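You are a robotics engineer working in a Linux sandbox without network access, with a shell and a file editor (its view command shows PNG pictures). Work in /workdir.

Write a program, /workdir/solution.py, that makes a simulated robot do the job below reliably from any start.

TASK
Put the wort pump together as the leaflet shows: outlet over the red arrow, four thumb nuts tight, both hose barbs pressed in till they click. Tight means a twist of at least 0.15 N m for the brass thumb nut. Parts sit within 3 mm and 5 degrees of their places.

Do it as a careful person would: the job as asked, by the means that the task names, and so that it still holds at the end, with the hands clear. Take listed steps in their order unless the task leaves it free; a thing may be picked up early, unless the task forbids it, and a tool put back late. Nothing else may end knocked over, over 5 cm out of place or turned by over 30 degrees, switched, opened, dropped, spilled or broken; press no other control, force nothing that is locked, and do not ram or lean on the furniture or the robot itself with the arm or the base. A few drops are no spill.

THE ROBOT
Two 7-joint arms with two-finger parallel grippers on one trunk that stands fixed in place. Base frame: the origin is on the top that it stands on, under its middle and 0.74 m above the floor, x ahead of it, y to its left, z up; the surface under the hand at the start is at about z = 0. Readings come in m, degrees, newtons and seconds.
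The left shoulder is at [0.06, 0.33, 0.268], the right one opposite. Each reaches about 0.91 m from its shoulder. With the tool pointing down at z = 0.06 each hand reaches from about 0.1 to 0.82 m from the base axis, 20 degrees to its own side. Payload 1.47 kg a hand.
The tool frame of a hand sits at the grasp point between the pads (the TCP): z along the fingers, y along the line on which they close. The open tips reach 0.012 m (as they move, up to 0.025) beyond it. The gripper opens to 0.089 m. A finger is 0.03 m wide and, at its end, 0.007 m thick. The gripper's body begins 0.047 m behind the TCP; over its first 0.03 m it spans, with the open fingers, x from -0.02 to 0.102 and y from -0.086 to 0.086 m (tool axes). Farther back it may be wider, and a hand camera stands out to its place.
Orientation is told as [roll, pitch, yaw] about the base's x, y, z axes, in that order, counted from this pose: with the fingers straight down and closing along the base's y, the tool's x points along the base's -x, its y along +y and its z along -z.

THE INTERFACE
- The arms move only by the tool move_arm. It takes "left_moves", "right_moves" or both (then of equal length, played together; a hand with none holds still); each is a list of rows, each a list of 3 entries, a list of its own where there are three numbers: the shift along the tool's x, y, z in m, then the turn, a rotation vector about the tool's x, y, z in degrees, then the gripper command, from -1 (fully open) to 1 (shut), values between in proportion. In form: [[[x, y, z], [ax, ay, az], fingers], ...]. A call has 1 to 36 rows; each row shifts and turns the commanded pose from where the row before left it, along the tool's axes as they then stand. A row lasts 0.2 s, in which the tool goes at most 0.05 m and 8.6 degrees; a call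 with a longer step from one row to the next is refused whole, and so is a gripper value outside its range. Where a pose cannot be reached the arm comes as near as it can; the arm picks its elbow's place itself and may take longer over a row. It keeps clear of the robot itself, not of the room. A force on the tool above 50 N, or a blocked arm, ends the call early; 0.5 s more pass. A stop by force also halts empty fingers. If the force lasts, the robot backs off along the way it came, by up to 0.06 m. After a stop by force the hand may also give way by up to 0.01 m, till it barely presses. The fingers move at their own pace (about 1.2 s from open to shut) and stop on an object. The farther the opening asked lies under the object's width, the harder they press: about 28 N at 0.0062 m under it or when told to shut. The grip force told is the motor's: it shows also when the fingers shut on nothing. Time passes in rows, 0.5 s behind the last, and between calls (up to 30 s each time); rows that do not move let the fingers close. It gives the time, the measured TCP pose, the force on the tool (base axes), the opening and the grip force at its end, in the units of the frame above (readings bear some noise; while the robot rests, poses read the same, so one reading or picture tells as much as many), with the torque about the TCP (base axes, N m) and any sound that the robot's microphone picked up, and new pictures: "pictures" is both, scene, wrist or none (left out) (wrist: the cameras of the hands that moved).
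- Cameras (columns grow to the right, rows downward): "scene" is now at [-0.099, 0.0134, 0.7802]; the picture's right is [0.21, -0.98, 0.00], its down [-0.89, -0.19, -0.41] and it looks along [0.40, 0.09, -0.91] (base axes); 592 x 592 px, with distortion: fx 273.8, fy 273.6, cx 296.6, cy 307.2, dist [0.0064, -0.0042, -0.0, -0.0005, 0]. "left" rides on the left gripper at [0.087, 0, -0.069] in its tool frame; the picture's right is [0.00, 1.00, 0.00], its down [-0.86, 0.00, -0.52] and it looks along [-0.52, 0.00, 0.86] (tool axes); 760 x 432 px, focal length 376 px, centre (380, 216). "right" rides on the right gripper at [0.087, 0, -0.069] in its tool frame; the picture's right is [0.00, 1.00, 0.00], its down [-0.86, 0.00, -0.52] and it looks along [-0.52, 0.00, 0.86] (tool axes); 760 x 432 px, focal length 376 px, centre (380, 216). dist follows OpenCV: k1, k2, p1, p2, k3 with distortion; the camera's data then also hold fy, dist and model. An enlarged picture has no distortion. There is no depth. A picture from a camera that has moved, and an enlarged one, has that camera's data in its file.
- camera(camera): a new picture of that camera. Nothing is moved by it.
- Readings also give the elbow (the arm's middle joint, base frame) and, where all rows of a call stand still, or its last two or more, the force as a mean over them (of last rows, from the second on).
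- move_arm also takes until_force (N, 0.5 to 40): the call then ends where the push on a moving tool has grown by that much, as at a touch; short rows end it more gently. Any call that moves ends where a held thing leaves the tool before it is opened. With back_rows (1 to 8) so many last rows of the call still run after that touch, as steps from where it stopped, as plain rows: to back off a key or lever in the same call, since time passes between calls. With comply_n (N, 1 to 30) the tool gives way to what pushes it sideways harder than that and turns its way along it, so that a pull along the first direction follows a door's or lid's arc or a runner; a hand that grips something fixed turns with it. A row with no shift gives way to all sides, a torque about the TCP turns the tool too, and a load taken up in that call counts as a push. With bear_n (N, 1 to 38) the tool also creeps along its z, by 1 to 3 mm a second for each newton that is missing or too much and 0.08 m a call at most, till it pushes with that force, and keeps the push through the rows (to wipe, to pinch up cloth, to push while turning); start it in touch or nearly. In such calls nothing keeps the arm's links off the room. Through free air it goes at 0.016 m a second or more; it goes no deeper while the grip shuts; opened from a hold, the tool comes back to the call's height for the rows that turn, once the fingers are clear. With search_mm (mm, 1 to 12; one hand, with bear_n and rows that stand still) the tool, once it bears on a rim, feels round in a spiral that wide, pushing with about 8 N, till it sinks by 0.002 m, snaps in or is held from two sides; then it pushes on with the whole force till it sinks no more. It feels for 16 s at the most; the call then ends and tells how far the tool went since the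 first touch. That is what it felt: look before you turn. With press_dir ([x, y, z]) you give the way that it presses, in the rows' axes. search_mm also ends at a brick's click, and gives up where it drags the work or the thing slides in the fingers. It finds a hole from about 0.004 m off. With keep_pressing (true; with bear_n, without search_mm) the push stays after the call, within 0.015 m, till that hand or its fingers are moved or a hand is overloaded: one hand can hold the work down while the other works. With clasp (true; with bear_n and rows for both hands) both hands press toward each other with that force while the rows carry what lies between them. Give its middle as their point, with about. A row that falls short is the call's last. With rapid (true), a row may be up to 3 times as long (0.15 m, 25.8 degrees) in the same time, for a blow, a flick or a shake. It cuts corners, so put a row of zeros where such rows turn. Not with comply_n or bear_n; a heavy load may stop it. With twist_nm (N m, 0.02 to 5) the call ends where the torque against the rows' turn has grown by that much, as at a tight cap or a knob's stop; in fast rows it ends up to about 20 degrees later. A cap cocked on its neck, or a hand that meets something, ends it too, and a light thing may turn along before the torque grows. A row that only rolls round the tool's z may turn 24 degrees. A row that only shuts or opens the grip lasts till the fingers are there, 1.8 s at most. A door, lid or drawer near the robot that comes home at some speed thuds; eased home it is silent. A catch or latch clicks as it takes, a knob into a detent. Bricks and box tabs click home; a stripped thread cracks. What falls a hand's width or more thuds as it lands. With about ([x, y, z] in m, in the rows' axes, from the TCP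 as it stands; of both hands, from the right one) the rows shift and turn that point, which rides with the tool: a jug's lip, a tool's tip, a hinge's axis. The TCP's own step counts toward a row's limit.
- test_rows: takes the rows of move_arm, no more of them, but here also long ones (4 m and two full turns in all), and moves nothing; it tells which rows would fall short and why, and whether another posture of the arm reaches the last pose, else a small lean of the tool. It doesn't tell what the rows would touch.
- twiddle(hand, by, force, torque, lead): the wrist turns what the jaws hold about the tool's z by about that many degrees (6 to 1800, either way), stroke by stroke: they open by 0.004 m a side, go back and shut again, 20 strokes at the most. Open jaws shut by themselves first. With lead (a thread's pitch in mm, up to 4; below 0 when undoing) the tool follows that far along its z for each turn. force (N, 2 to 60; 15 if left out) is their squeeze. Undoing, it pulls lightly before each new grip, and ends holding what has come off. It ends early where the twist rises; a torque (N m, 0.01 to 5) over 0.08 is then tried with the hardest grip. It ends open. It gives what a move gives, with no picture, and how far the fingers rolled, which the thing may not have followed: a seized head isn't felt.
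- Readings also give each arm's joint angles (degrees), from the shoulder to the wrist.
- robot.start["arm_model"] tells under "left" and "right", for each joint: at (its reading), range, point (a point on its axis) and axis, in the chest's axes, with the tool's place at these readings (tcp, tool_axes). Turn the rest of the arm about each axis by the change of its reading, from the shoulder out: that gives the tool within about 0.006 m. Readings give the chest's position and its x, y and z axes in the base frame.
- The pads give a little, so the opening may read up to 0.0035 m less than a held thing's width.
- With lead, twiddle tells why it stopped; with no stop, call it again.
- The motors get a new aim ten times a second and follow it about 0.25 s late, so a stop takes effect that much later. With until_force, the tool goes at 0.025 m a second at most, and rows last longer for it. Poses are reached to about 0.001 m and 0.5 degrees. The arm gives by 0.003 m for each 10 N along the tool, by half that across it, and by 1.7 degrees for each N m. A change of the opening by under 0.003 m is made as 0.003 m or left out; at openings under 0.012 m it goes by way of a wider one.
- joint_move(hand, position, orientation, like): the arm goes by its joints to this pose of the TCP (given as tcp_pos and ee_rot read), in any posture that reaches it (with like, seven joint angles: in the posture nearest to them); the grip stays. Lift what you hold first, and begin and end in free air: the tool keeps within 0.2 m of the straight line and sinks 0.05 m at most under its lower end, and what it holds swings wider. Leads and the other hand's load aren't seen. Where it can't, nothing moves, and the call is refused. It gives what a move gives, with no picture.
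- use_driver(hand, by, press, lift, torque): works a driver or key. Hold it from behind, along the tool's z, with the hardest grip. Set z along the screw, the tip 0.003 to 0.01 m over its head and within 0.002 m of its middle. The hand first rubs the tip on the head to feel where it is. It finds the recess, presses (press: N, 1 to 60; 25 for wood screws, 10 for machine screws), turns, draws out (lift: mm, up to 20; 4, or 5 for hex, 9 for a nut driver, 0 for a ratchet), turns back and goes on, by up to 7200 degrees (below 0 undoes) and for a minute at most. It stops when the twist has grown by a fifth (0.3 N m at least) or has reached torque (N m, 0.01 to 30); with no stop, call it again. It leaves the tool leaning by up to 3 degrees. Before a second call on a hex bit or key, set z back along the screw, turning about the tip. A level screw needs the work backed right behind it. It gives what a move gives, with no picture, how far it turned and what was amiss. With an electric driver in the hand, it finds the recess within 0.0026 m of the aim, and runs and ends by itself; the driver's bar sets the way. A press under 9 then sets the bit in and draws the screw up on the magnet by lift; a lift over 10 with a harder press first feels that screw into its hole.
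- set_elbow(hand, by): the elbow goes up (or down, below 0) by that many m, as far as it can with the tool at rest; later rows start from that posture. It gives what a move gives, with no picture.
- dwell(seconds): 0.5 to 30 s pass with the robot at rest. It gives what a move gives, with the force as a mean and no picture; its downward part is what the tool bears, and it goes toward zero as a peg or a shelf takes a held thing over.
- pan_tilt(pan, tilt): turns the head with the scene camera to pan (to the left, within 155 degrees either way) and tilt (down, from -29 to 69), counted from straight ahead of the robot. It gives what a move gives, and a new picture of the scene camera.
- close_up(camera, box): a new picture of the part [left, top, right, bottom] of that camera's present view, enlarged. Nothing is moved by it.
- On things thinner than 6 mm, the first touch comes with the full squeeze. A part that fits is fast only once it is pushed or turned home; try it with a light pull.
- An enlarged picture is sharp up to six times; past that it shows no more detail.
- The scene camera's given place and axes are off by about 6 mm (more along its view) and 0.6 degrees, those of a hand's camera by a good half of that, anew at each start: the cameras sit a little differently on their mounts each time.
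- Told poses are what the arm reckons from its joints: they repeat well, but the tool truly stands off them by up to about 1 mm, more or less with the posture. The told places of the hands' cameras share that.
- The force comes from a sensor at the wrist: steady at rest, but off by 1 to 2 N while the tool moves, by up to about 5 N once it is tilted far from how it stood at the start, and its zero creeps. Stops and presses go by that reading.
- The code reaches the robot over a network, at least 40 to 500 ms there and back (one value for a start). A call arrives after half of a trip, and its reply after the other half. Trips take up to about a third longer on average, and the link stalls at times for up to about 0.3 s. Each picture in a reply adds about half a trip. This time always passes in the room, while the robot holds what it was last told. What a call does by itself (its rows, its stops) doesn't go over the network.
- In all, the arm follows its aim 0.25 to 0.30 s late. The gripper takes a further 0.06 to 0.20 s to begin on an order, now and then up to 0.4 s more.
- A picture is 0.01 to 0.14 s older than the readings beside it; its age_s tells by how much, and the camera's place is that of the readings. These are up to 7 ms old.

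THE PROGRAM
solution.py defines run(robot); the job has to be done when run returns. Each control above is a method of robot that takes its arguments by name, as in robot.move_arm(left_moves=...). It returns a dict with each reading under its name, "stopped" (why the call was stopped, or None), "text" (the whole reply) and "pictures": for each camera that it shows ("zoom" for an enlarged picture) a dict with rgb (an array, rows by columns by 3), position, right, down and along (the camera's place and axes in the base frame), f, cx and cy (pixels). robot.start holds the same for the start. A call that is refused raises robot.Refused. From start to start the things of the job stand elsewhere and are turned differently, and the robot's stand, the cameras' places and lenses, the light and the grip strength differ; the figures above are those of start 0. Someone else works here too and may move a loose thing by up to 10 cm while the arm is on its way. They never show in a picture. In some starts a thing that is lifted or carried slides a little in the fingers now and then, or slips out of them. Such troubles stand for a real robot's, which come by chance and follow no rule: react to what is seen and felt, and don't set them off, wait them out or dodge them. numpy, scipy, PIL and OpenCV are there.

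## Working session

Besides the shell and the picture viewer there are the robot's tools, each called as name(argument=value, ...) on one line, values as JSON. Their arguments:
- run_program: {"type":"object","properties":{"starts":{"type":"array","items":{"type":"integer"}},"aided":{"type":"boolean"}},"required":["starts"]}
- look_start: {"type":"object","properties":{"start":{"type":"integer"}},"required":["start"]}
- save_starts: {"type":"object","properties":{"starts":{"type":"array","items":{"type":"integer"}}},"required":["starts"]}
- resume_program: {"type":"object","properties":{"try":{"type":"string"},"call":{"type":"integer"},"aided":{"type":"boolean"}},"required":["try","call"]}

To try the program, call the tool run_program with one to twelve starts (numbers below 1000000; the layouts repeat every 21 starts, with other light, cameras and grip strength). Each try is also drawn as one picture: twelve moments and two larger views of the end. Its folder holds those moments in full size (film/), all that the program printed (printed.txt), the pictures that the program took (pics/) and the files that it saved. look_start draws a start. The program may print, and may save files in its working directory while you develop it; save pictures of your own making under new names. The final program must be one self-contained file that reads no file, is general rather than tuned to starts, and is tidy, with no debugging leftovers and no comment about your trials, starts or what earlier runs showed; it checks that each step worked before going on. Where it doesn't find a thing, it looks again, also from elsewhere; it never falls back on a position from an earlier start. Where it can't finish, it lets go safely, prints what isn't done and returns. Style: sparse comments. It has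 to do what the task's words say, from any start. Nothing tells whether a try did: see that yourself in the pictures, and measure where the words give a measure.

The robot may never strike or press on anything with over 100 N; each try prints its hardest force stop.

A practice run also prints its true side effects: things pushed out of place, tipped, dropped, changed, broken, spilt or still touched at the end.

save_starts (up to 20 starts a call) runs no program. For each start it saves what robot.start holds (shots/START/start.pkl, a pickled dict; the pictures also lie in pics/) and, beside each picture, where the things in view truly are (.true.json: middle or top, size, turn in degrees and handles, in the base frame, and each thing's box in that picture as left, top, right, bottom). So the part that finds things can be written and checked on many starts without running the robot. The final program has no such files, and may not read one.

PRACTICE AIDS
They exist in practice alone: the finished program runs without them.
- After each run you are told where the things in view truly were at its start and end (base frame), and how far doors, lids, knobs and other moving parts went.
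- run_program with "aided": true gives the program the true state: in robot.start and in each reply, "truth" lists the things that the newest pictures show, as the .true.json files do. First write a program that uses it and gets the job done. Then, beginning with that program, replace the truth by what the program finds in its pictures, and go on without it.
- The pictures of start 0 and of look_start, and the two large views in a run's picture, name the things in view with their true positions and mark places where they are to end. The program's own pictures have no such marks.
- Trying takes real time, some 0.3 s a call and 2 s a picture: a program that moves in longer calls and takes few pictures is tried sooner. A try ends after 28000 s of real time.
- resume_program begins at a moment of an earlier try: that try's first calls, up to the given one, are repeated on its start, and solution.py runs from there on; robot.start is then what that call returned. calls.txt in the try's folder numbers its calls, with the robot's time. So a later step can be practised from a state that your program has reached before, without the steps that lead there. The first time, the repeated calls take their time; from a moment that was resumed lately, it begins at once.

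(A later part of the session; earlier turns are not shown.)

```bash
cd /workdir; cat src/50_rig.py; cat runs/044_start200/printed.txt 2>/dev/null || ls runs | grep 044
```

```text
# ---------------------------------------------------------------- the robot

SWIVELS = (0, -35, 35)
CARRY_STEP, CARRY_TURN = 0.025, 7.0


class Setback(Exception):
    """A step did not work; it may be tried again."""


class NoWay(Setback):
    """No route was found for an arm."""


def grip_for(opening):
    return float(np.interp(opening, (0, 0.0079, 0.022, 0.0446, 0.067, FULL_OPEN), (1, 0.8, 0.5, 0, -0.5, -1)))


class Hand:
    def __init__(self, name, start):
        self.name = name
        self.arm = Arm(start["arm_model"][name], np.array(start["chest position"]))
        self.focal = start["pictures"][name]["f"]
        self.picture_size = np.array(start["pictures"][name]["rgb"].shape[1::-1])
        self.aim = None
        self.opening = FULL_OPEN
        self.mount = np.eye(4)
        self.calibrated = False
        self.load = None
        self.hold = None


class Rig:
    """Motion and cameras, with the obstacles that are known so far."""

    def __init__(self, robot):
        self.robot, self.state = robot, robot.start
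        self.hands = [Hand(name, robot.start) for name in HANDS]
        for hand in self.hands:
            hand.aim = self.pose(hand)
        self.room, self.parts, self.clutter = [], [], 0.15
        self.fallen, self.astray = set(), {}
        self.head_mount = np.eye(4)
        self.dead_ends, self.clicks = [], 0
        self.variety, self.daring, self.spare, self.random = 0.0, 0.0, 1.0, np.random.default_rng(0)

    def call(self, control, **arguments):
        reply = getattr(self.robot, control)(**arguments)
        if "left_tcp_pos" in reply:
            self.state = reply
            self.clicks += "snap" in reply["text"] or "click" in reply["text"]
        return reply

    def read(self, hand, what):
        return np.array(self.state[f"{hand.name}_{what}"], float)

    def pose(self, hand):
        R = Rotation.from_euler("xyz", self.read(hand, "ee_rot"), degrees=True).as_matrix()
        return frame(R @ FINGERS_DOWN, self.read(hand, "tcp_pos"))

    def joints(self, hand):
        return self.read(hand, "joint angles")

    def width(self, hand):
        return float(self.read(hand, "width"))

    def other(self, hand):
        return self.hands[hand is self.hands[0]]

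    def solids(self, exact=None):
        """All obstacles, with a margin beside the loose parts except the one named exact. Daring cuts the room's."""
        solids = [solid.at(np.eye(4), -self.daring) for solid in self.room] + CAMERA_MAST
        for part in self.parts:
            margin = 0.002 * (part.seat is None and part is not exact)
            solids += [solid.at(shifted(part.T, -margin * UP), margin)
                       for solid in part.shape.solids + BOARD_RESTS * (part.kind == "board")]
        return solids

    @contextmanager
    def without(self, part):
        parts, self.parts = self.parts, [other for other in self.parts if other is not part]
        try:
            yield
        finally:
            self.parts = parts

    def count(self, kind):
        return sum(part.kind == kind for part in self.parts)

    def miss(self, part):
        """Note that a part is not where it was, and has to be looked for near there."""
        self.parts = [other for other in self.parts if other is not part]
        if self.count(part.kind) < COUNTS[part.kind]:
            self.fallen.add(part.kind)
            self.astray[part.kind] = part.middle, self.count(part.kind) + 1

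    def balls(self, hand):
        """The hand as it is now; the last ball stands for what it holds."""
        balls = hand_balls(max(self.width(hand), hand.opening))
        if hand.load:
            shape = hand.load.shape
            middle = apply(hand.hold.T, shape.middle)
            balls = np.vstack([balls, [*middle, np.hypot(1.6 * shape.radius, shape.height / 2)]])
        return balls

    def body(self, hand, q=None):
        return arm_balls(hand.arm, self.joints(hand)[None] if q is None else q, self.balls(hand))

    # ---- moves

    def play(self, hand, rows, goal, **options):
        """Run rows that lead to the goal frame."""
        reply = self.call("move_arm", **{hand.name + "_moves": rows}, **options)
        now = self.pose(hand)
        lost = np.linalg.norm(now[:3, 3] - goal[:3, 3]) > 0.0025 or angle_between(now, goal) > 1.2
        hand.aim = now if reply["stopped"] or lost or "bear_n" in options else goal
        return reply

    def line(self, hand, goal=None, opening=None, step=0.035, **options):
        """Move the tool straight to the goal frame."""
        goal = hand.aim if goal is None else goal
        hand.opening = hand.opening if opening is None else min(opening, FULL_OPEN)
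        shift = goal[:3, 3] - hand.aim[:3, 3]
        spin = Rotation.from_matrix(goal[:3, :3] @ hand.aim[:3, :3].T).as_rotvec()
        count = int(np.clip(np.ceil(max(np.linalg.norm(shift) / step, np.degrees(np.linalg.norm(spin)) / 7)), 1, 36))
        rows, grip = [], grip_for(hand.opening)
        for i in range(count):
            R = Rotation.from_rotvec(spin * i / count).as_matrix() @ hand.aim[:3, :3]
            rows.append([(R.T @ shift / count).tolist(), np.degrees(R.T @ spin / count).tolist(), grip])
        return self.play(hand, rows, goal, **options)

    def glide(self, hand, goal, step, touch=0.0):
        """A move in which nothing should be touched, unless within that much of the goal."""
        stopped = self.line(hand, goal, step=step, until_force=7)["stopped"]
        self.check_load(hand)
        if np.linalg.norm(self.pose(hand)[:3, 3] - goal[:3, 3]) > (touch if stopped else 0.004):
            self.dead_ends.append(goal)
            raise Setback(f"the {hand.name} hand did not get where it should")

    def rise(self, hand):
        self.line(hand, shifted(hand.aim, 0.04 * UP), step=0.01)
        self.line(hand, shifted(hand.aim, 0.03 * UP))

    def holds(self, hand, width):
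        return width - 0.0048 < self.width(hand) < width + 0.0018 and self.read(hand, "finger_force") > 8

    def check_load(self, hand):
        """Make sure that the hand still holds its part."""
        if hand.load and not self.holds(hand, hand.hold.width):
            self.call("dwell", seconds=0.5)
            if not self.holds(hand, hand.hold.width):
                part, hand.load.T = hand.load, self.pose(hand) @ hand.hold.T
                hand.load = hand.hold = None
                self.miss(part)
                raise Setback(f"the {part.kind} has left the {hand.name} hand")

    def gaps(self, hand):
        """A function that gives for each posture the gaps around the arm, its height above the clutter, and a
        gap that shrinks as a load nears the bench's edge."""
        balls, solids, other = self.balls(hand), self.solids() + [TABLE], self.body(self.other(hand))
        shore = min(inland(self.bench, hand.aim[:3, 3]) - 0.03, 0.15) if hand.load else -np.inf

        def measure(q):
            centres, radii = self.body(hand, q)
            return np.c_[(*arm_gaps(hand.arm, q, balls, solids, other),
                          (centres[..., 2] - radii)[:, 6:].min(1) - self.clutter,
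                          np.maximum(0.025 + 0.2 * (inland(self.bench, centres[:, -1]) - shore), 0.009))]

        return measure

    def swing(self, hand, q, splits=2):
        start = self.joints(hand)
        T = hand.arm.forward(q)[2][0]
        angles = Rotation.from_matrix(T[:3, :3] @ FINGERS_DOWN).as_euler("xyz", degrees=True)
        try:
            reply = self.call("joint_move", hand=hand.name, position=T[:3, 3].tolist(),
                              orientation=angles.tolist(), like=q.tolist())
        except self.robot.Refused as why:
            if not splits:
                self.dead_ends.append(T)
                raise Setback(f"the {hand.name} arm refused a move: {why}")
            self.swing(hand, (start + q) / 2, splits - 1)
            return self.swing(hand, q, splits - 1)
        hand.aim = self.pose(hand) if reply["stopped"] else T
        self.check_load(hand)
        if reply["stopped"]:
            raise Setback(f"the {hand.name} arm stopped: {reply['stopped']}")

    def carry(self, hand, q):
        """Take a load gently along the way of a joint move, by rows, where the arm can keep to that way."""
        arm, start = hand.arm, self.joints(hand)
        shares = np.linspace(0, 1, 40)
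        tools = arm.forward(start + shares[:, None] * (q - start))[2]
        along = np.cumsum([0] + [max(np.linalg.norm((B - A)[:3, 3]) / CARRY_STEP, angle_between(A, B) / CARRY_TURN)
                                 for A, B in zip(tools, tools[1:])])
        shares = np.interp(np.linspace(0, along[-1], int(along[-1]) + 2), along, shares)[1:]
        planned = start + shares[:, None] * (q - start)
        tools, postures, rows = arm.forward(planned)[2], [start[None]], []
        for before, tool in zip([hand.aim, *tools], tools):
            posture, reached = arm.solve(tool[None], postures[-1])
            move = inverse(before) @ tool
            if not reached[0] or angle_between(before, tool) > 8.5:
                return
            postures.append(posture)
            rows.append([move[:3, 3].tolist(), Rotation.from_matrix(move[:3, :3]).as_rotvec(degrees=True).tolist(), 1])
        gaps = self.gaps(hand)
        if len(rows) <= 36 and (gaps(np.vstack(postures[1:])) > np.minimum(gaps(planned), 0.025) - 0.006).all():
            stopped = self.play(hand, rows, tools[-1])["stopped"]
            self.check_load(hand)
            if stopped:
                raise Setback(f"the {hand.name} arm stopped: {stopped}")

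    def travel(self, hand, q, then=()):
        """Go to a posture by way of free air, with the other arm out of the way of it and of those after it."""
        postures = [*np.linspace(self.joints(hand), q, 6)[1:], *then]
        try:
            self.make_way(hand, postures, 0.09)
        except NoWay:
            self.park(hand)
            postures = [*np.linspace(self.joints(hand), q, 6)[1:], *then]
            self.make_way(hand, postures, 0.09)
        route = self.route(hand, q, (0.025,))
        if route is None:
            with suppress(NoWay):
                self.make_way(hand, postures, 0.3)
        self.follow(hand, q, route)

    def route(self, hand, q, rooms):
        routes = (find_route(hand.arm, self.joints(hand), q, self.gaps(hand), room, self.random) for room in rooms)
        return next((route for route in routes if route), None)

    def follow(self, hand, q, route=None, detours=2):
        """Go along a route to a posture, and look for a new route where the arm has strayed from it."""
        if np.abs(q - self.joints(hand)).max() < 1:
            return
        route = route or self.route(hand, q, (0.025, 0.015, 0.008))
        if route is None:
            self.dead_ends.append(hand.arm.forward(q)[2][0])
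            raise NoWay(f"no free way for the {hand.name} arm")
        for stop in route:
            start = self.joints(hand)
            change = np.abs(stop - start)
            pieces = change.max() // 50 if hand.load else change[:6].max() // 70
            for posture in stages(hand.arm, start, stop, int(pieces) + 1):
                if hand.load:
                    self.carry(hand, posture)
                if not hand.load or np.abs(posture - self.joints(hand)).max() > 5 or self.off(hand, posture):
                    self.swing(hand, posture)
                if detours and np.abs(posture - self.joints(hand)).max() > 20 and not np.allclose(posture, q):
                    dbg("STRAYED", posture.round(), self.joints(hand))
                    return self.follow(hand, q, detours=detours - 1)

    def off(self, hand, q):
        tool = hand.arm.forward(q)[2][0]
        return np.linalg.norm((tool - hand.aim)[:3, 3]) > 0.002 or angle_between(tool, hand.aim) > 1

    def rests(self, hand):
        """Folded postures high above the bench, turned to various sides, that keep clear of the room."""
        q = np.array([(hand.arm.sense * turned, -45, 0, 115, 0, 110, 0) for turned in range(-120, 121, 15)], float)
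        q[:, 6] = np.clip(self.joints(hand)[6], -120, 120)
        centres, radii = self.body(hand, q)
        return q[gap_to_solids(centres[:, 6:], radii[6:], self.room + CAMERA_MAST) > 0.035]

    def park(self, hand):
        rests = self.rests(hand)
        self.follow(hand, rests[np.argmin(np.abs(rests[:, 0]))])

    def park_both(self):
        try:
            for hand in self.hands:
                self.park(hand)
        except NoWay:
            for hand in self.hands[::-1]:
                self.park(hand)

    def make_way(self, hand, postures, room):
        """Turn the idle arm away, if it leaves less than this room around these postures of the working one."""
        idle = self.other(hand)
        centres, radii = self.body(hand, np.array(postures))
        options = np.vstack([self.joints(idle), self.rests(idle)])
        bodies, other_radii = self.body(idle, options)
        gaps = np.array([gap_between(centres, radii, b[None, 5:], other_radii[5:]).min() for b in bodies])
        if gaps[0] > min(room, gaps.max() - 0.005):
            return
        present = gap_between(bodies, other_radii, *self.body(hand))
        merit = np.minimum(gaps, room + 0.03) - 1e-4 * np.abs(options[:, 0]) - (present < 0.02)
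        self.follow(idle, options[1 + np.argmax(merit[1:])])

    def leeway(self, hand, q, balls, solids):
        """For each posture the room around the links, that around the hand, and the degrees left to the joints."""
        centres, radii = self.body(self.other(hand))
        column = centres[:, :5], radii[:5] + self.spare * np.array([0, 0, 0, 0.005, 0.025])
        slack = np.c_[q - hand.arm.low, hand.arm.high - q, q[:, 3] - 18].min(1)
        return (*(gaps.min(1) for gaps in arm_gaps(hand.arm, q, balls, solids, column)), slack)

    def reach(self, hand, tools, balls, rise=0.0, back=0.0, exact=None):
        """For each tool frame, the merit of the best way to it, and the postures at that way's start and end.

        The way comes along the tool for the length back, and then straight down by rise."""
        tools, arm = np.asarray(tools), hand.arm
        merits, ways = np.full(len(tools), -np.inf), np.zeros((len(tools), 2, 7))
        solids = self.solids(exact) + [TABLE]
        above = frame(p=UP * rise) @ tools
        behind = above @ frame(p=(0, 0, -back))
        free = np.linalg.norm(tools[:, :2, 3] - arm.base[:2], axis=1) < 1.0
        for stage in (tools, above, (above + behind) / 2):
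            free &= gap_to_solids(placed_balls(stage, balls), balls[:, 3], solids) > 0
        index, upper = arm.postures(behind[free], SWIVELS) if free.any() else ([], None)
        if not len(index):
            return merits, ways
        index = np.flatnonzero(free)[index]
        lower, reached = arm.solve(tools[index], upper)
        links, fingers, slack = np.min([self.leeway(hand, q, balls, solids) for q in (upper, lower)], 0)
        merit = (10 * np.minimum(links, 0.04) + 30 * np.minimum(fingers, 0.008) + 0.012 * np.minimum(slack, 20)
                 - 0.002 * np.abs(upper[:, 2]) - 0.0006 * np.abs(upper - self.joints(hand)).max(1)
                 + self.variety * self.random.uniform(-1, 1, len(upper)))
        for end in self.dead_ends:
            merit -= [0.4 * any(np.linalg.norm((T - end)[:3, 3]) < 0.035 and angle_between(T, end) < 20
                                for T in (tools[k], behind[k])) for k in index]
        for k in np.flatnonzero(reached & (links > 0.006) & (fingers > -0.0003) & (slack > 4)):
            if merit[k] > merits[index[k]]:
                merits[index[k]], ways[index[k]] = merit[k], (upper[k], lower[k])
        return merits, ways

    # ---- cameras

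    def blockers(self, hand=None):
        """What may stand between the bench and a hand's camera, or the head's."""
        things = self.room + CAMERA_MAST[:-1]
        for each in self.hands:
            centres, radii = self.body(each)
            count = 6 if each is hand else len(radii)
            things.append(Balls(centres[0, :count], radii[:count]))
        if hand:
            things += finger_solids(self.pose(hand), self.width(hand))
        return things

    def viewpoints(self, hand, target, distance, leans, points):
        """Ways to aim a hand's camera at a target, the better the more of the points show: merits, postures, tools."""
        tools = np.array([frame(R, target - R @ (CAMERA_AT + distance * CAMERA_LOOK))
                          for lean in leans for R in (tool_axes(yaw, lean) for yaw in range(0, 360, 15))])
        merits, ways = self.reach(hand, tools, self.balls(hand) + (0, 0, 0, 0.012))
        if np.isfinite(merits).sum() < 8 and distance < 0.3:
            return self.viewpoints(hand, target, distance + 0.045, leans, points)
        blockers = self.room + CAMERA_MAST[:-1] + [solid for part in self.parts for solid in part.solids()]
        blockers += [Balls(centres[0, :5], radii[:5]) for centres, radii in map(self.body, self.hands)]
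        shown = np.array([np.isfinite(merit) and 1 - hidden(blockers, apply(tool, CAMERA_AT), points).mean()
                          for merit, tool in zip(merits, tools)], float)
        good = shown > 0.5 * shown.max()
        return (merits + 2 * shown)[good], ways[good, 0], tools[good]

    def views_around(self, hand, target, span, viewpoints, count):
        """Enlarged pictures of a target from those of the viewpoints that lie far apart."""
        merits, postures, tools = viewpoints
        sights = tools[:, :3, :3] @ CAMERA_LOOK
        apart = (np.array([[angle_between(A, B) for A in tools] for B in tools]) / 2
                 + np.degrees(np.arccos(np.clip(sights @ sights.T, -1, 1))))
        chosen, views = [int(np.argmax(merits))], []
        while len(chosen) < min(count, len(tools)):
            nearest = apart[chosen].min(0)
            chosen.append(int(np.argmax(np.where(nearest > 1, nearest + 100 * merits, -np.inf))))
        for k in sorted(chosen, key=lambda k: postures[k, 6]):
            with suppress(NoWay):
                self.travel(hand, postures[k])
                views.append(self.look(hand, target, span))
        if len(views) < max(len(chosen) - 1, 2):
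            raise NoWay(f"the {hand.name} camera cannot get round to look")
        return views

    def look(self, hand, at=None, span=None):
        """A picture from a hand's camera, enlarged to show about span metres around a point if one is given."""
        if at is None:
            picture = self.call("camera", camera=hand.name)["pictures"][hand.name]
            return View(picture, hand.mount, self.blockers(hand))
        size, across = hand.picture_size, np.array([0, 1.0, 0])
        camera = frame(np.c_[across, np.cross(CAMERA_LOOK, across), CAMERA_LOOK], CAMERA_AT)
        x, y, z = apply(inverse(self.pose(hand) @ camera @ hand.mount), at)
        z = max(z, 0.03)
        half = size / 2 / np.clip(size[1] * z / hand.focal / span, 1, 6)
        middle = np.clip(size / 2 + hand.focal * np.array([x, y]) / z, half, size - half)
        crop = [int(round(v)) for v in (*(middle - half), *(middle + half))]
        return View(self.call("close_up", camera=hand.name, box=crop)["pictures"]["zoom"], hand.mount,
                    self.blockers(hand))

    def look_from_head(self, whole, at, span):
        half = min(whole.size[0] / 2, span / 2 * whole.scale(at))
        middle = np.clip(whole.project(at), half, whole.size - half)
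        crop = [int(round(v)) for v in (*(middle - half), *(middle + half))]
        return View(self.call("close_up", camera="scene", box=crop)["pictures"]["zoom"], self.head_mount,
                    self.blockers())

    def map_room(self, view, doubt):
        self.bench = find_bench(view)
        self.leaflet = find_leaflet(view, self.bench)
        depth, half = BENCH[0], BENCH[1] / 2
        wall = box((0, -3, -1), (1, 3, 2), 0.018 + doubt)
        beside = [box((-depth, s * (half + 0.35) - 0.3, -1), (0, s * (half + 0.35) + 0.3, 0.24)) for s in (1, -1)]
        sheet = box((0, -LEAFLET_WIDTH / 2, -0.01), (0.1, LEAFLET_WIDTH / 2, LEAFLET_SLANT), 0.009 + doubt)
        self.room = [s.at(self.bench) for s in [wall] + beside] + [sheet.at(self.leaflet)]
Trying again: the blue barb does not go down to its seat.
Trying again: the blue barb does not go down to its seat.
Trying again: the right arm refused a move: it found no way there; nothing moved.
Trying again: the right arm refused a move: it found no way there; nothing moved.
Trying again: the left arm refused a move: it found no way there; nothing moved.
Trying again: the right arm refused a move: it found no way there; nothing moved.
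Trying again: the right arm refused a move: it found no way there; nothing moved.
Trying again: the right arm refused a move: it found no way there; nothing moved.
Trying again: the right arm refused a move: it found no way there; nothing moved.
Trying again: the right arm refused a move: it found no way there; nothing moved.
Trying again: the right arm refused a move: it found no way there; nothing moved.
Trying again: the right arm refused a move: it found no way there; nothing moved.
Trying again: the right arm refused a move: it found no way there; nothing moved.
Trying again: the left arm refused a move: it found no way there; nothing moved.
Trying again: the right arm refused a move: it found no way there; nothing moved.
Giving up: the right arm refused a move: it found no way there; nothing moved. Not done: red barb.
Trying again: the right arm refused a move: it found no way there; nothing moved.
Trying again: the right arm refused a move: it found no way there; nothing moved.
Trying again: the right arm refused a move: it found no way there; nothing moved.
```

```bash
cd /workdir; cat src/90_job.py
```

```text
# ---------------------------------------------------------------- the job

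@dataclass
class Step:
    """A part, its seat on the motor, and the heights above that where it meets its guide and where it comes to rest."""
    kind: str
    seat_mm: tuple
    entry: float
    proud: float = 0.0
    part: Part = None
    turned: float = 0.0
    clicks: int = 0

    @property
    def rest(self):
        return frame(p=np.array(self.seat_mm) / 1000 + self.proud * UP)


def leaflet_steps():
    return [Step("housing", (0, 0, 66), 0.043), Step("shaft", (0, 0, 69), 0.012), Step("washer", (0, 0, 78), 0.039),
            Step("impeller", (0, 0, 83), 0.034), Step("washer", (0, 0, 106), 0.011), Step("seal", (0, 0, 106), 0.006),
            *(Step("sleeve", (x, y, 94), 0.037) for x, y in STUDS_MM), Step("cover", (0, 0, 112), 0.019),
            *(Step("nut", (x, y, 120), 0.011, 0.006) for x, y in STUDS_MM),
            Step("blue barb", (0, 0, 128), 0.012, 0.0015), Step("red barb", (62, 0, 104), 0.012, 0.0015)]


def is_tight(twists):
    """The pads ride over the knurl at about 0.2 N m and readings are noisy: a lower twist has to show more often."""
    peak = np.mean(sorted(twists)[-3:])
    return twists[-1] > 0.245 or len(twists) >= 10 and peak > 0.2 or len(twists) >= 24 and peak > 0.175


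TRIES = 14
NUT_PITCH = 0.001
BARB_PUSHES = (24, 33)
SHAFT_LEAN = 0.0012


class Job(Handler):
    def __init__(self, robot):
        super().__init__(robot)
        self.steps = leaflet_steps()

    def persist(self, action, *arguments):
        """Try an action till it works, choosing the arms' ways more freely each time."""
        for tried in range(TRIES):
            self.variety, self.spare = min(0.04 * tried, 0.3), max(1 - tried / 3, 0.0)
            try:
                return action(*arguments)
            except Exception as why:
                dbg("SETBACK", why, "" if isinstance(why, Setback) else _tb.format_exc())
                if tried == TRIES - 1:
                    raise
                print(f"Trying again: {why}.")

    def do(self, step):
        self.dead_ends, self.daring, step.clicks = [], 0.0, self.clicks
        self.persist(self.advance, step)

    def advance(self, step):
        if self.stale:
            self.resurvey()
        if step.part is None:
            self.mount(step)
        if step.turned < 500:
            self.confirm(step)
        if step.kind == "nut":
            self.tighten(step)
        elif step.proud:
            self.press_home(step)

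    # ---- bringing a part to its seat

    def mount(self, step):
        hand = self.holder(step)
        if not hand and step.kind == "cover" and not self.perched:
            self.straighten_shaft()
        hand = hand or self.fetch(step.kind, step.rest)
        try:
            self.insert(hand, step)
            self.deliver(step, self.let_go(hand, self.motor.T @ step.rest))
        except Setback:
            near = self.astray.get(step.kind, (np.zeros(3),))[0]
            if not hand.load and np.linalg.norm((near - (self.motor.T @ step.rest)[:3, 3])[:2]) < 0.02:
                self.deliver(step, Part(step.kind, self.motor.T @ step.rest))
            raise

    def deliver(self, step, part):
        step.part, part.seat = part, step.rest
        self.parts.append(part)

    def holder(self, step):
        """The hand that holds a part which it can seat, if there is one. Any other load is put aside."""
        for hand in [hand for hand in self.hands if hand.load]:
            self.check_load(hand)
            if (hand.load.kind == step.kind and hand.hold.failures < 2
                    and self.ways_to_seat(hand, step.kind, hand.hold, step.rest)):
                return hand
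            self.put_aside(hand)
        return None

    def fetch(self, kind, seat):
        """Get a part of this kind into a hand that can seat it."""
        for _ in range(5):
            self.search(kind)
            parts, known = self.loose(kind)[:self.wanted(kind)], {}
            parts = [part for part in parts if part in self.perched and self.variety < 0.25] or parts
            plans = [(way, part, None) for part in parts for way in [self.direct_plan(part, seat, known)] if way]
            for part in parts:
                plan = None if plans else self.relay_plan(part, seat, known)
                plans += [(plan[0], part, plan[1])] if plan else []
            if not plans:
                self.make_room(parts)
                continue
            way, part, layover = max(plans, key=lambda plan: plan[0].merit)
            dbg("plan", kind, part.middle.round(3), round(part.tilt), way.hand.name, "lean", round(way.hold.lean), "merit", round(way.merit, 2), layover is not None)
            if not way.hand.calibrated:
                self.calibrate(way.hand)
                continue
            self.take(part, way)
            if layover is None:
                return way.hand
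            self.set_down(way.hand, [layover])
        raise Setback(f"the {kind} could not be brought to the pump")

    def make_room(self, parts):
        """Where none of these parts can be fetched: make sure how they lie, else move one or its neighbour."""
        for part in parts:
            if not part.located:
                part.doubtful = True
                return
        for part in parts:
            moved, way, push = *self.clearing_plan(part), None
            if not way and part not in self.perched:
                moved, way, push = part, *self.nudging_plan(part)
            if not way:
                part.doubtful = True
                continue
            dbg("room", moved.kind, way.hand.name, push)
            if moved.doubtful:
                self.settle_doubts(moved.kind)
            elif not way.hand.calibrated:
                self.calibrate(way.hand)
            elif push is not None:
                self.daring = min(self.daring + 0.003, 0.009)
                self.nudge(part, way, push)
            else:
                self.take(moved, way)
                self.put_aside(way.hand)
            return
        self.daring = min(self.daring + 0.0045, 0.009)
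        raise Setback(f"no way to take the {parts[0].kind}")

    def hover(self, hand, step):
        """Bring the held part over its seat, and measure how it is held."""
        for _ in range(3):
            ways = self.ways_to_seat(hand, step.kind, hand.hold, step.rest)
            if not ways:
                break
            self.travel(hand, ways[0].postures[0], ways[0].postures[1:])
            if not self.measure_load(hand):
                return ways[0]
        hand.hold.failures += 1
        raise Setback(f"no way to seat the {step.kind} as it is held")

    def insert(self, hand, step):
        way, entry = self.hover(hand, step), step.entry - step.proud
        height = hand.aim[2, 3]
        try:
            if self.pump_in_view(hand) and self.pump_shows(hand, hand.aim) > 0.2:
                self.sight_pump(hand)
            else:
                self.peek(hand)
            place = self.motor.T @ step.rest
            if step.kind in ("washer", "impeller"):
                place = shifted(place, self.shaft_lean(hand))
            tool = nearest_turn(step.kind, place, hand.hold, self.pose(hand))
            self.glide(hand, shifted(tool, (entry + 0.004) * UP), 0.005)
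            self.lower(hand, tool, way.drop, entry)
        except Setback:
            self.withdraw(hand, height)
            raise

    def shaft_in(self, view):
        """How well the tip of the shaft shows in a view, and how far it stands off the pump's axis."""
        shaft = next(part for part in self.fitted if part.kind == "shaft")
        view = view.behind(self.around(shaft))
        T = align(view, shaft.shape, shaft.T, 0.003)[1]
        share, T = fit(view, shaft.shape, T, (0.002, 0.002, 0, 0, 0, 0), reach=0.0008)
        dbg("shaft", round(share, 2), ((T - shaft.T)[:3, 3] * 1000).round(2))
        keep(view, shaft.shape, T, "shaft")
        return share > 0.4, (T - shaft.T)[:3, 3] * (share > 0.4)

    def shaft_lean(self, hand):
        view = self.look(hand, apply(self.motor.T, (0, 0, 0.11)), 0.04)
        return self.shaft_in(view.behind(self.load_solids(hand, 0.001)))[1]

    def straighten_shaft(self):
        """The cover's socket only finds a shaft that stands about straight, so nip its tip if it leans."""
        for _ in range(2):
            hand = self.face_pump(self.motor)
            self.sight_pump(hand)
            lean = self.shaft_lean(hand)
            if np.linalg.norm(lean) < SHAFT_LEAN:
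                return
            way = self.nipping_plan(lean)
            with self.down_at(way, NIP_OPEN) as tool:
                self.glide(way.hand, tool, 0.004, touch=0.002)
                self.line(way.hand, opening=0)

    def lower(self, hand, tool, drop, entry):
        """Bring the part down to within drop of its seat, feeling for the way wherever it catches."""
        kind, goal = hand.load.kind, shifted(tool, (drop - 0.001 if drop else -0.002) * UP)
        enough = np.clip(entry - drop - 0.0006, -0.0002, 0.005 if entry > 0.03 else 0.0024) + 0.003 * (kind == "seal")
        misses, before = 0, np.inf

        def gap():
            self.check_load(hand)
            dbg("lowered", kind, ((self.pose(hand) - tool)[:3, 3] * 1000).round(1), "drop", round(drop, 4))
            return self.pose(hand)[2, 3] - tool[2, 3] - drop

        while misses < 3:
            self.line(hand, goal, step=0.003, until_force=6)
            left = gap()
            if left > max(enough, before - 0.001):
                self.line(hand, bear_n=6 if "barb" in kind else 9, search_mm=3, press_dir=(-tool[2, :3]).tolist())
                before, left = left, gap()
                goal[:2, 3] = self.pose(hand)[:2, 3]
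                if left > max(enough, before - 0.0015):
                    misses, goal[:2, 3] = misses + 1, tool[:2, 3] + self.random.normal(0, 0.0005, 2)
                    self.line(hand, shifted(hand.aim, 0.003 * UP))
                    self.line(hand, frame(goal[:3, :3], (*goal[:2, 3], hand.aim[2, 3])), step=0.001, until_force=6)
                elif drop and left < -0.002:
                    self.line(hand, goal, step=0.003)
            if left < enough:
                return
            before = left
        raise Setback(f"the {kind} does not go down to its seat")

    def withdraw(self, hand, height):
        """Lift the part off the pump again; where it sticks, leave it there to be taken anew."""
        if not hand.load:
            self.line(hand, opening=self.width(hand) + SEAT_PLAY)
        above = shifted(hand.aim, max(height - hand.aim[2, 3], 0) * UP)
        stopped = self.line(hand, above, step=0.005, until_force=12)["stopped"]
        self.check_load(hand)
        if hand.load:
            hand.hold.failures += 1
        if hand.load and stopped:
            self.parts.append(self.let_go(hand, self.pose(hand) @ hand.hold.T))
            self.parts[-1].doubtful = True

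    def face_pump(self, part, anew=False):
        """A hand whose camera looks at the pump, and at this part of it."""
        hand = min(self.hands, key=lambda hand: np.linalg.norm(hand.aim[:3, 3] - part.middle))
        if not anew and hand.calibrated and self.pump_in_view(hand) and hand.aim[2, 3] < 0.3:
            return hand
        hand = self.face(apply(self.motor.T, (0, 0, 0.11)), 0.17, (10, 25), part.halo())
        if not hand:
            raise Setback("no camera can look at the pump")
        return hand

    def shows_seated(self, hand, step):
        part = step.part
        view = self.look(hand, apply(self.motor.T, (0, 0, 0.11)), 0.14)
        try:
            self.move_motor(self.match_pump(view, self.doubt))
        except Setback:
            return False
        if part.kind == "impeller":
            orange = colour_masks(view)["orange"][1][silhouette(view, part.solids())]
            return orange.any() and orange.mean() > 0.15 and self.shaft_in(view)[0]
        view = view.behind(self.around(part))
        heights = np.arange(0, step.entry + 0.004, 0.002)
        matches = [align(view, part.shape, shifted(part.T, z * UP), 0)[0] for z in heights]
        dbg("confirm", step.kind, np.round(matches, 2).tolist())
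        keep(view, part.shape, part.T, "confirm")
        seated = max(matches[:2])
        if part.kind == "seal":
            return seated > max(0.85, matches[3] / 0.84)
        return seated > max(0.4, 0.96 * max(matches))

    def confirm(self, step):
        """Make sure by pictures that the part is on its seat. If it is not, it counts as loose again."""
        part = step.part
        for _ in range(3):
            if any(self.shows_seated(self.face_pump(part, anew), step) for anew in (False, True)):
                break
            found, seat = self.locate(part), self.motor.T @ step.rest
            off = apply(inverse(seat), part.middle) - part.shape.middle
            askew = angle_between(part.T, seat) if part.shape.symmetry == 360 else part.tilt
            if part.kind in ("impeller", "seal"):
                down = abs(off[2]) < 0.006
            else:
                down = -0.002 - step.proud < off[2] < 0.0025 and askew < 5
            if not (found and down and np.hypot(*off[:2]) < 0.0032):
                step.part = part.seat = None
                if not found:
                    self.miss(part)
                raise Setback(f"the {step.kind} is not on its seat")
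            normal, part.T = part.T[:3, 2], seat
            if part.kind != "seal" or askew < 2.5:
                break
            self.tamp(part, -unit(normal * (1, 1, 0)))
        self.stale = False

    def tamp(self, seal, outward):
        """Press down the side of the seal that stands high."""
        way = self.pressing_plan(seal, SEAL_RIM * outward)
        with self.down_at(way, 0) as tool:
            self.line(way.hand, shifted(tool, 0.006 * UP - 0.002 * outward))
            self.line(way.hand, shifted(tool, -0.006 * UP + 0.002 * outward), step=0.001, until_force=7)
        self.line(way.hand, opening=NUT_OPEN)

    # ---- fastening

    @contextmanager
    def down_at(self, way, opening):
        """Go to just above the way's end, give that end as the hand reckons it from there, and leave it afterwards."""
        hand, end = way.hand, apply(inverse(self.motor.T), way.tool[:3, 3])
        if not hand.calibrated:
            self.calibrate(hand)
        self.line(hand, opening=opening)
        self.travel(hand, way.postures[0], way.postures[1:])
        self.sight_pump(hand)
        tool = frame(way.tool[:3, :3], apply(self.motor.T, end))
        self.line(hand, shifted(tool, 0.025 * UP))
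        try:
            yield tool
        finally:
            self.line(hand, opening=opening)
            self.rise(hand)

    def seated(self, step):
        step.proud = 0.0
        step.part.seat = step.rest
        self.move_motor(self.motor.T)

    def tighten(self, step):
        way, span = self.screwing_plan(step.part)
        dbg("screw", way.hand.name, span, round(way.merit, 2), way.postures[1].round(), way.postures[-1].round())
        with self.down_at(way, NUT_OPEN) as tool:
            self.glide(way.hand, tool, 0.004)
            self.screw(way.hand, step, span)
        self.seated(step)

    def roll(self, hand, by, pace, **options):
        """Turn the held nut, following its thread."""
        count, lead = int(np.ceil(by / pace)), 1.3 * NUT_PITCH / 360
        rows = [[[0, 0, lead * by / count], [0, 0, by / count], 1]] * count
        return self.play(hand, rows, hand.aim @ frame(yawed(by), (0, 0, lead * by)), **options)

    def can_roll(self, hand, by):
        rows = [[[0, 0, 0], [0, 0, 24], grip_for(hand.opening)]] * int(by // 24)
        return "fall short" not in self.call("test_rows", **{hand.name + "_moves": rows})["text"]

    def regrip(self, hand, home, rolled):
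        """Open, roll back to the start of the stroke, and shut again."""
        back, count = (inverse(hand.aim) @ home)[:3, 3], int(abs(rolled) // 24.01) + 1
        still, opened = [0, 0, 0], grip_for(NUT_OPEN)
        rows = [[(yawed(rolled * i / count) @ back / count).tolist(), [0, 0, -rolled / count], opened]
                for i in range(count)]
        self.play(hand, [[still, still, opened], *rows, [still, still, 1]], home)

    def screw(self, hand, step, span):
        """Turn the nut stroke by stroke: fast till it is nearly down, slowly till it is snug, then bit by bit."""
        while span > 48 and not self.can_roll(hand, span):
            span -= 48
        home, thread = hand.aim, 360 * step.proud / NUT_PITCH
        rolled, twists, at_rest = 0.0, [], [self.read(hand, "wrist_torque")[2]]
        step.turned = min(step.turned, thread)
        self.line(hand, opening=0)
        while step.turned < thread + 800 and len(twists) < 45:
            if rolled > span - 6:
                self.regrip(hand, home, rolled)
                rolled = 0.0
                at_rest.append(self.read(hand, "wrist_torque")[2])
            if not self.holds(hand, GRIPS["nut"][0]):
                raise Setback("the jaws did not close on the nut")
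            free, snug = thread - 100 - step.turned, bool(twists)
            if snug:
                self.roll(hand, 6, 6)
            else:
                by, pace = (min(span - rolled, free), 24) if free > 12 else (span - rolled, 8)
                snug = bool(self.roll(hand, by, pace, twist_nm=0.12)["stopped"])
            now = wrap(heading((inverse(home) @ hand.aim)[:3, 0]) - span / 2) + span / 2
            step.turned, rolled = step.turned + now - rolled, min(now, span)
            twist = self.read(hand, "wrist_torque")[2] - np.median(at_rest)
            dbg("stroke", round(step.turned), snug, self.read(hand, "wrist_force"), round(twist, 2))
            if SHORT: return
            twists += [twist] * snug
            if twists and is_tight(twists):
                if step.turned < thread - 500:
                    raise Setback("the nut sticks before it is down")
                return
            if len(twists) > 8 and max(twists) < 0.1:
                twists = []
        raise Setback("the nut turns without getting tight")

    def press_home(self, step):
        """Push the barb in with the shut fingers till it clicks."""
        way = self.pressing_plan(step.part)
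        hand = way.hand
        with self.down_at(way, 0) as tool:
            self.line(hand, shifted(tool, 0.012 * UP))
            if not self.line(hand, shifted(tool, -0.012 * UP), step=0.003, until_force=4)["stopped"]:
                raise Setback(f"the {step.kind} is not there to be pressed")
            for force in BARB_PUSHES:
                self.play(hand, [[[0, 0, 0], [0, 0, 0], 1]] * 6, hand.aim, bear_n=force,
                          press_dir=(-tool[2, :3]).tolist())
                dbg("press", force, ((self.pose(hand) - tool)[:3, 3] * 1000).round(1), self.clicks - step.clicks)
                if self.clicks > step.clicks:
                    break
            else:
                raise Setback(f"the {step.kind} did not click")
        self.line(hand, opening=NUT_OPEN)
        self.seated(step)

    def stand_down(self):
        for hand in self.hands:
            if hand.load:
                self.put_aside(hand)
        self.park_both()


def run(robot):
    job = Job(robot)
    undone = list(job.steps)
    try:
        job.persist(job.survey)
        while undone:
            job.do(undone[0])
            undone.pop(0)
    except Exception as why:
        print(f"Giving up: {why}. Not done: {', '.join(step.kind for step in undone)}.")
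    try:
        job.persist(job.stand_down)
    except Exception as why:
        print(f"The arms could not be put away: {why}.")
    if not undone:
        print("The pump is assembled.")
```

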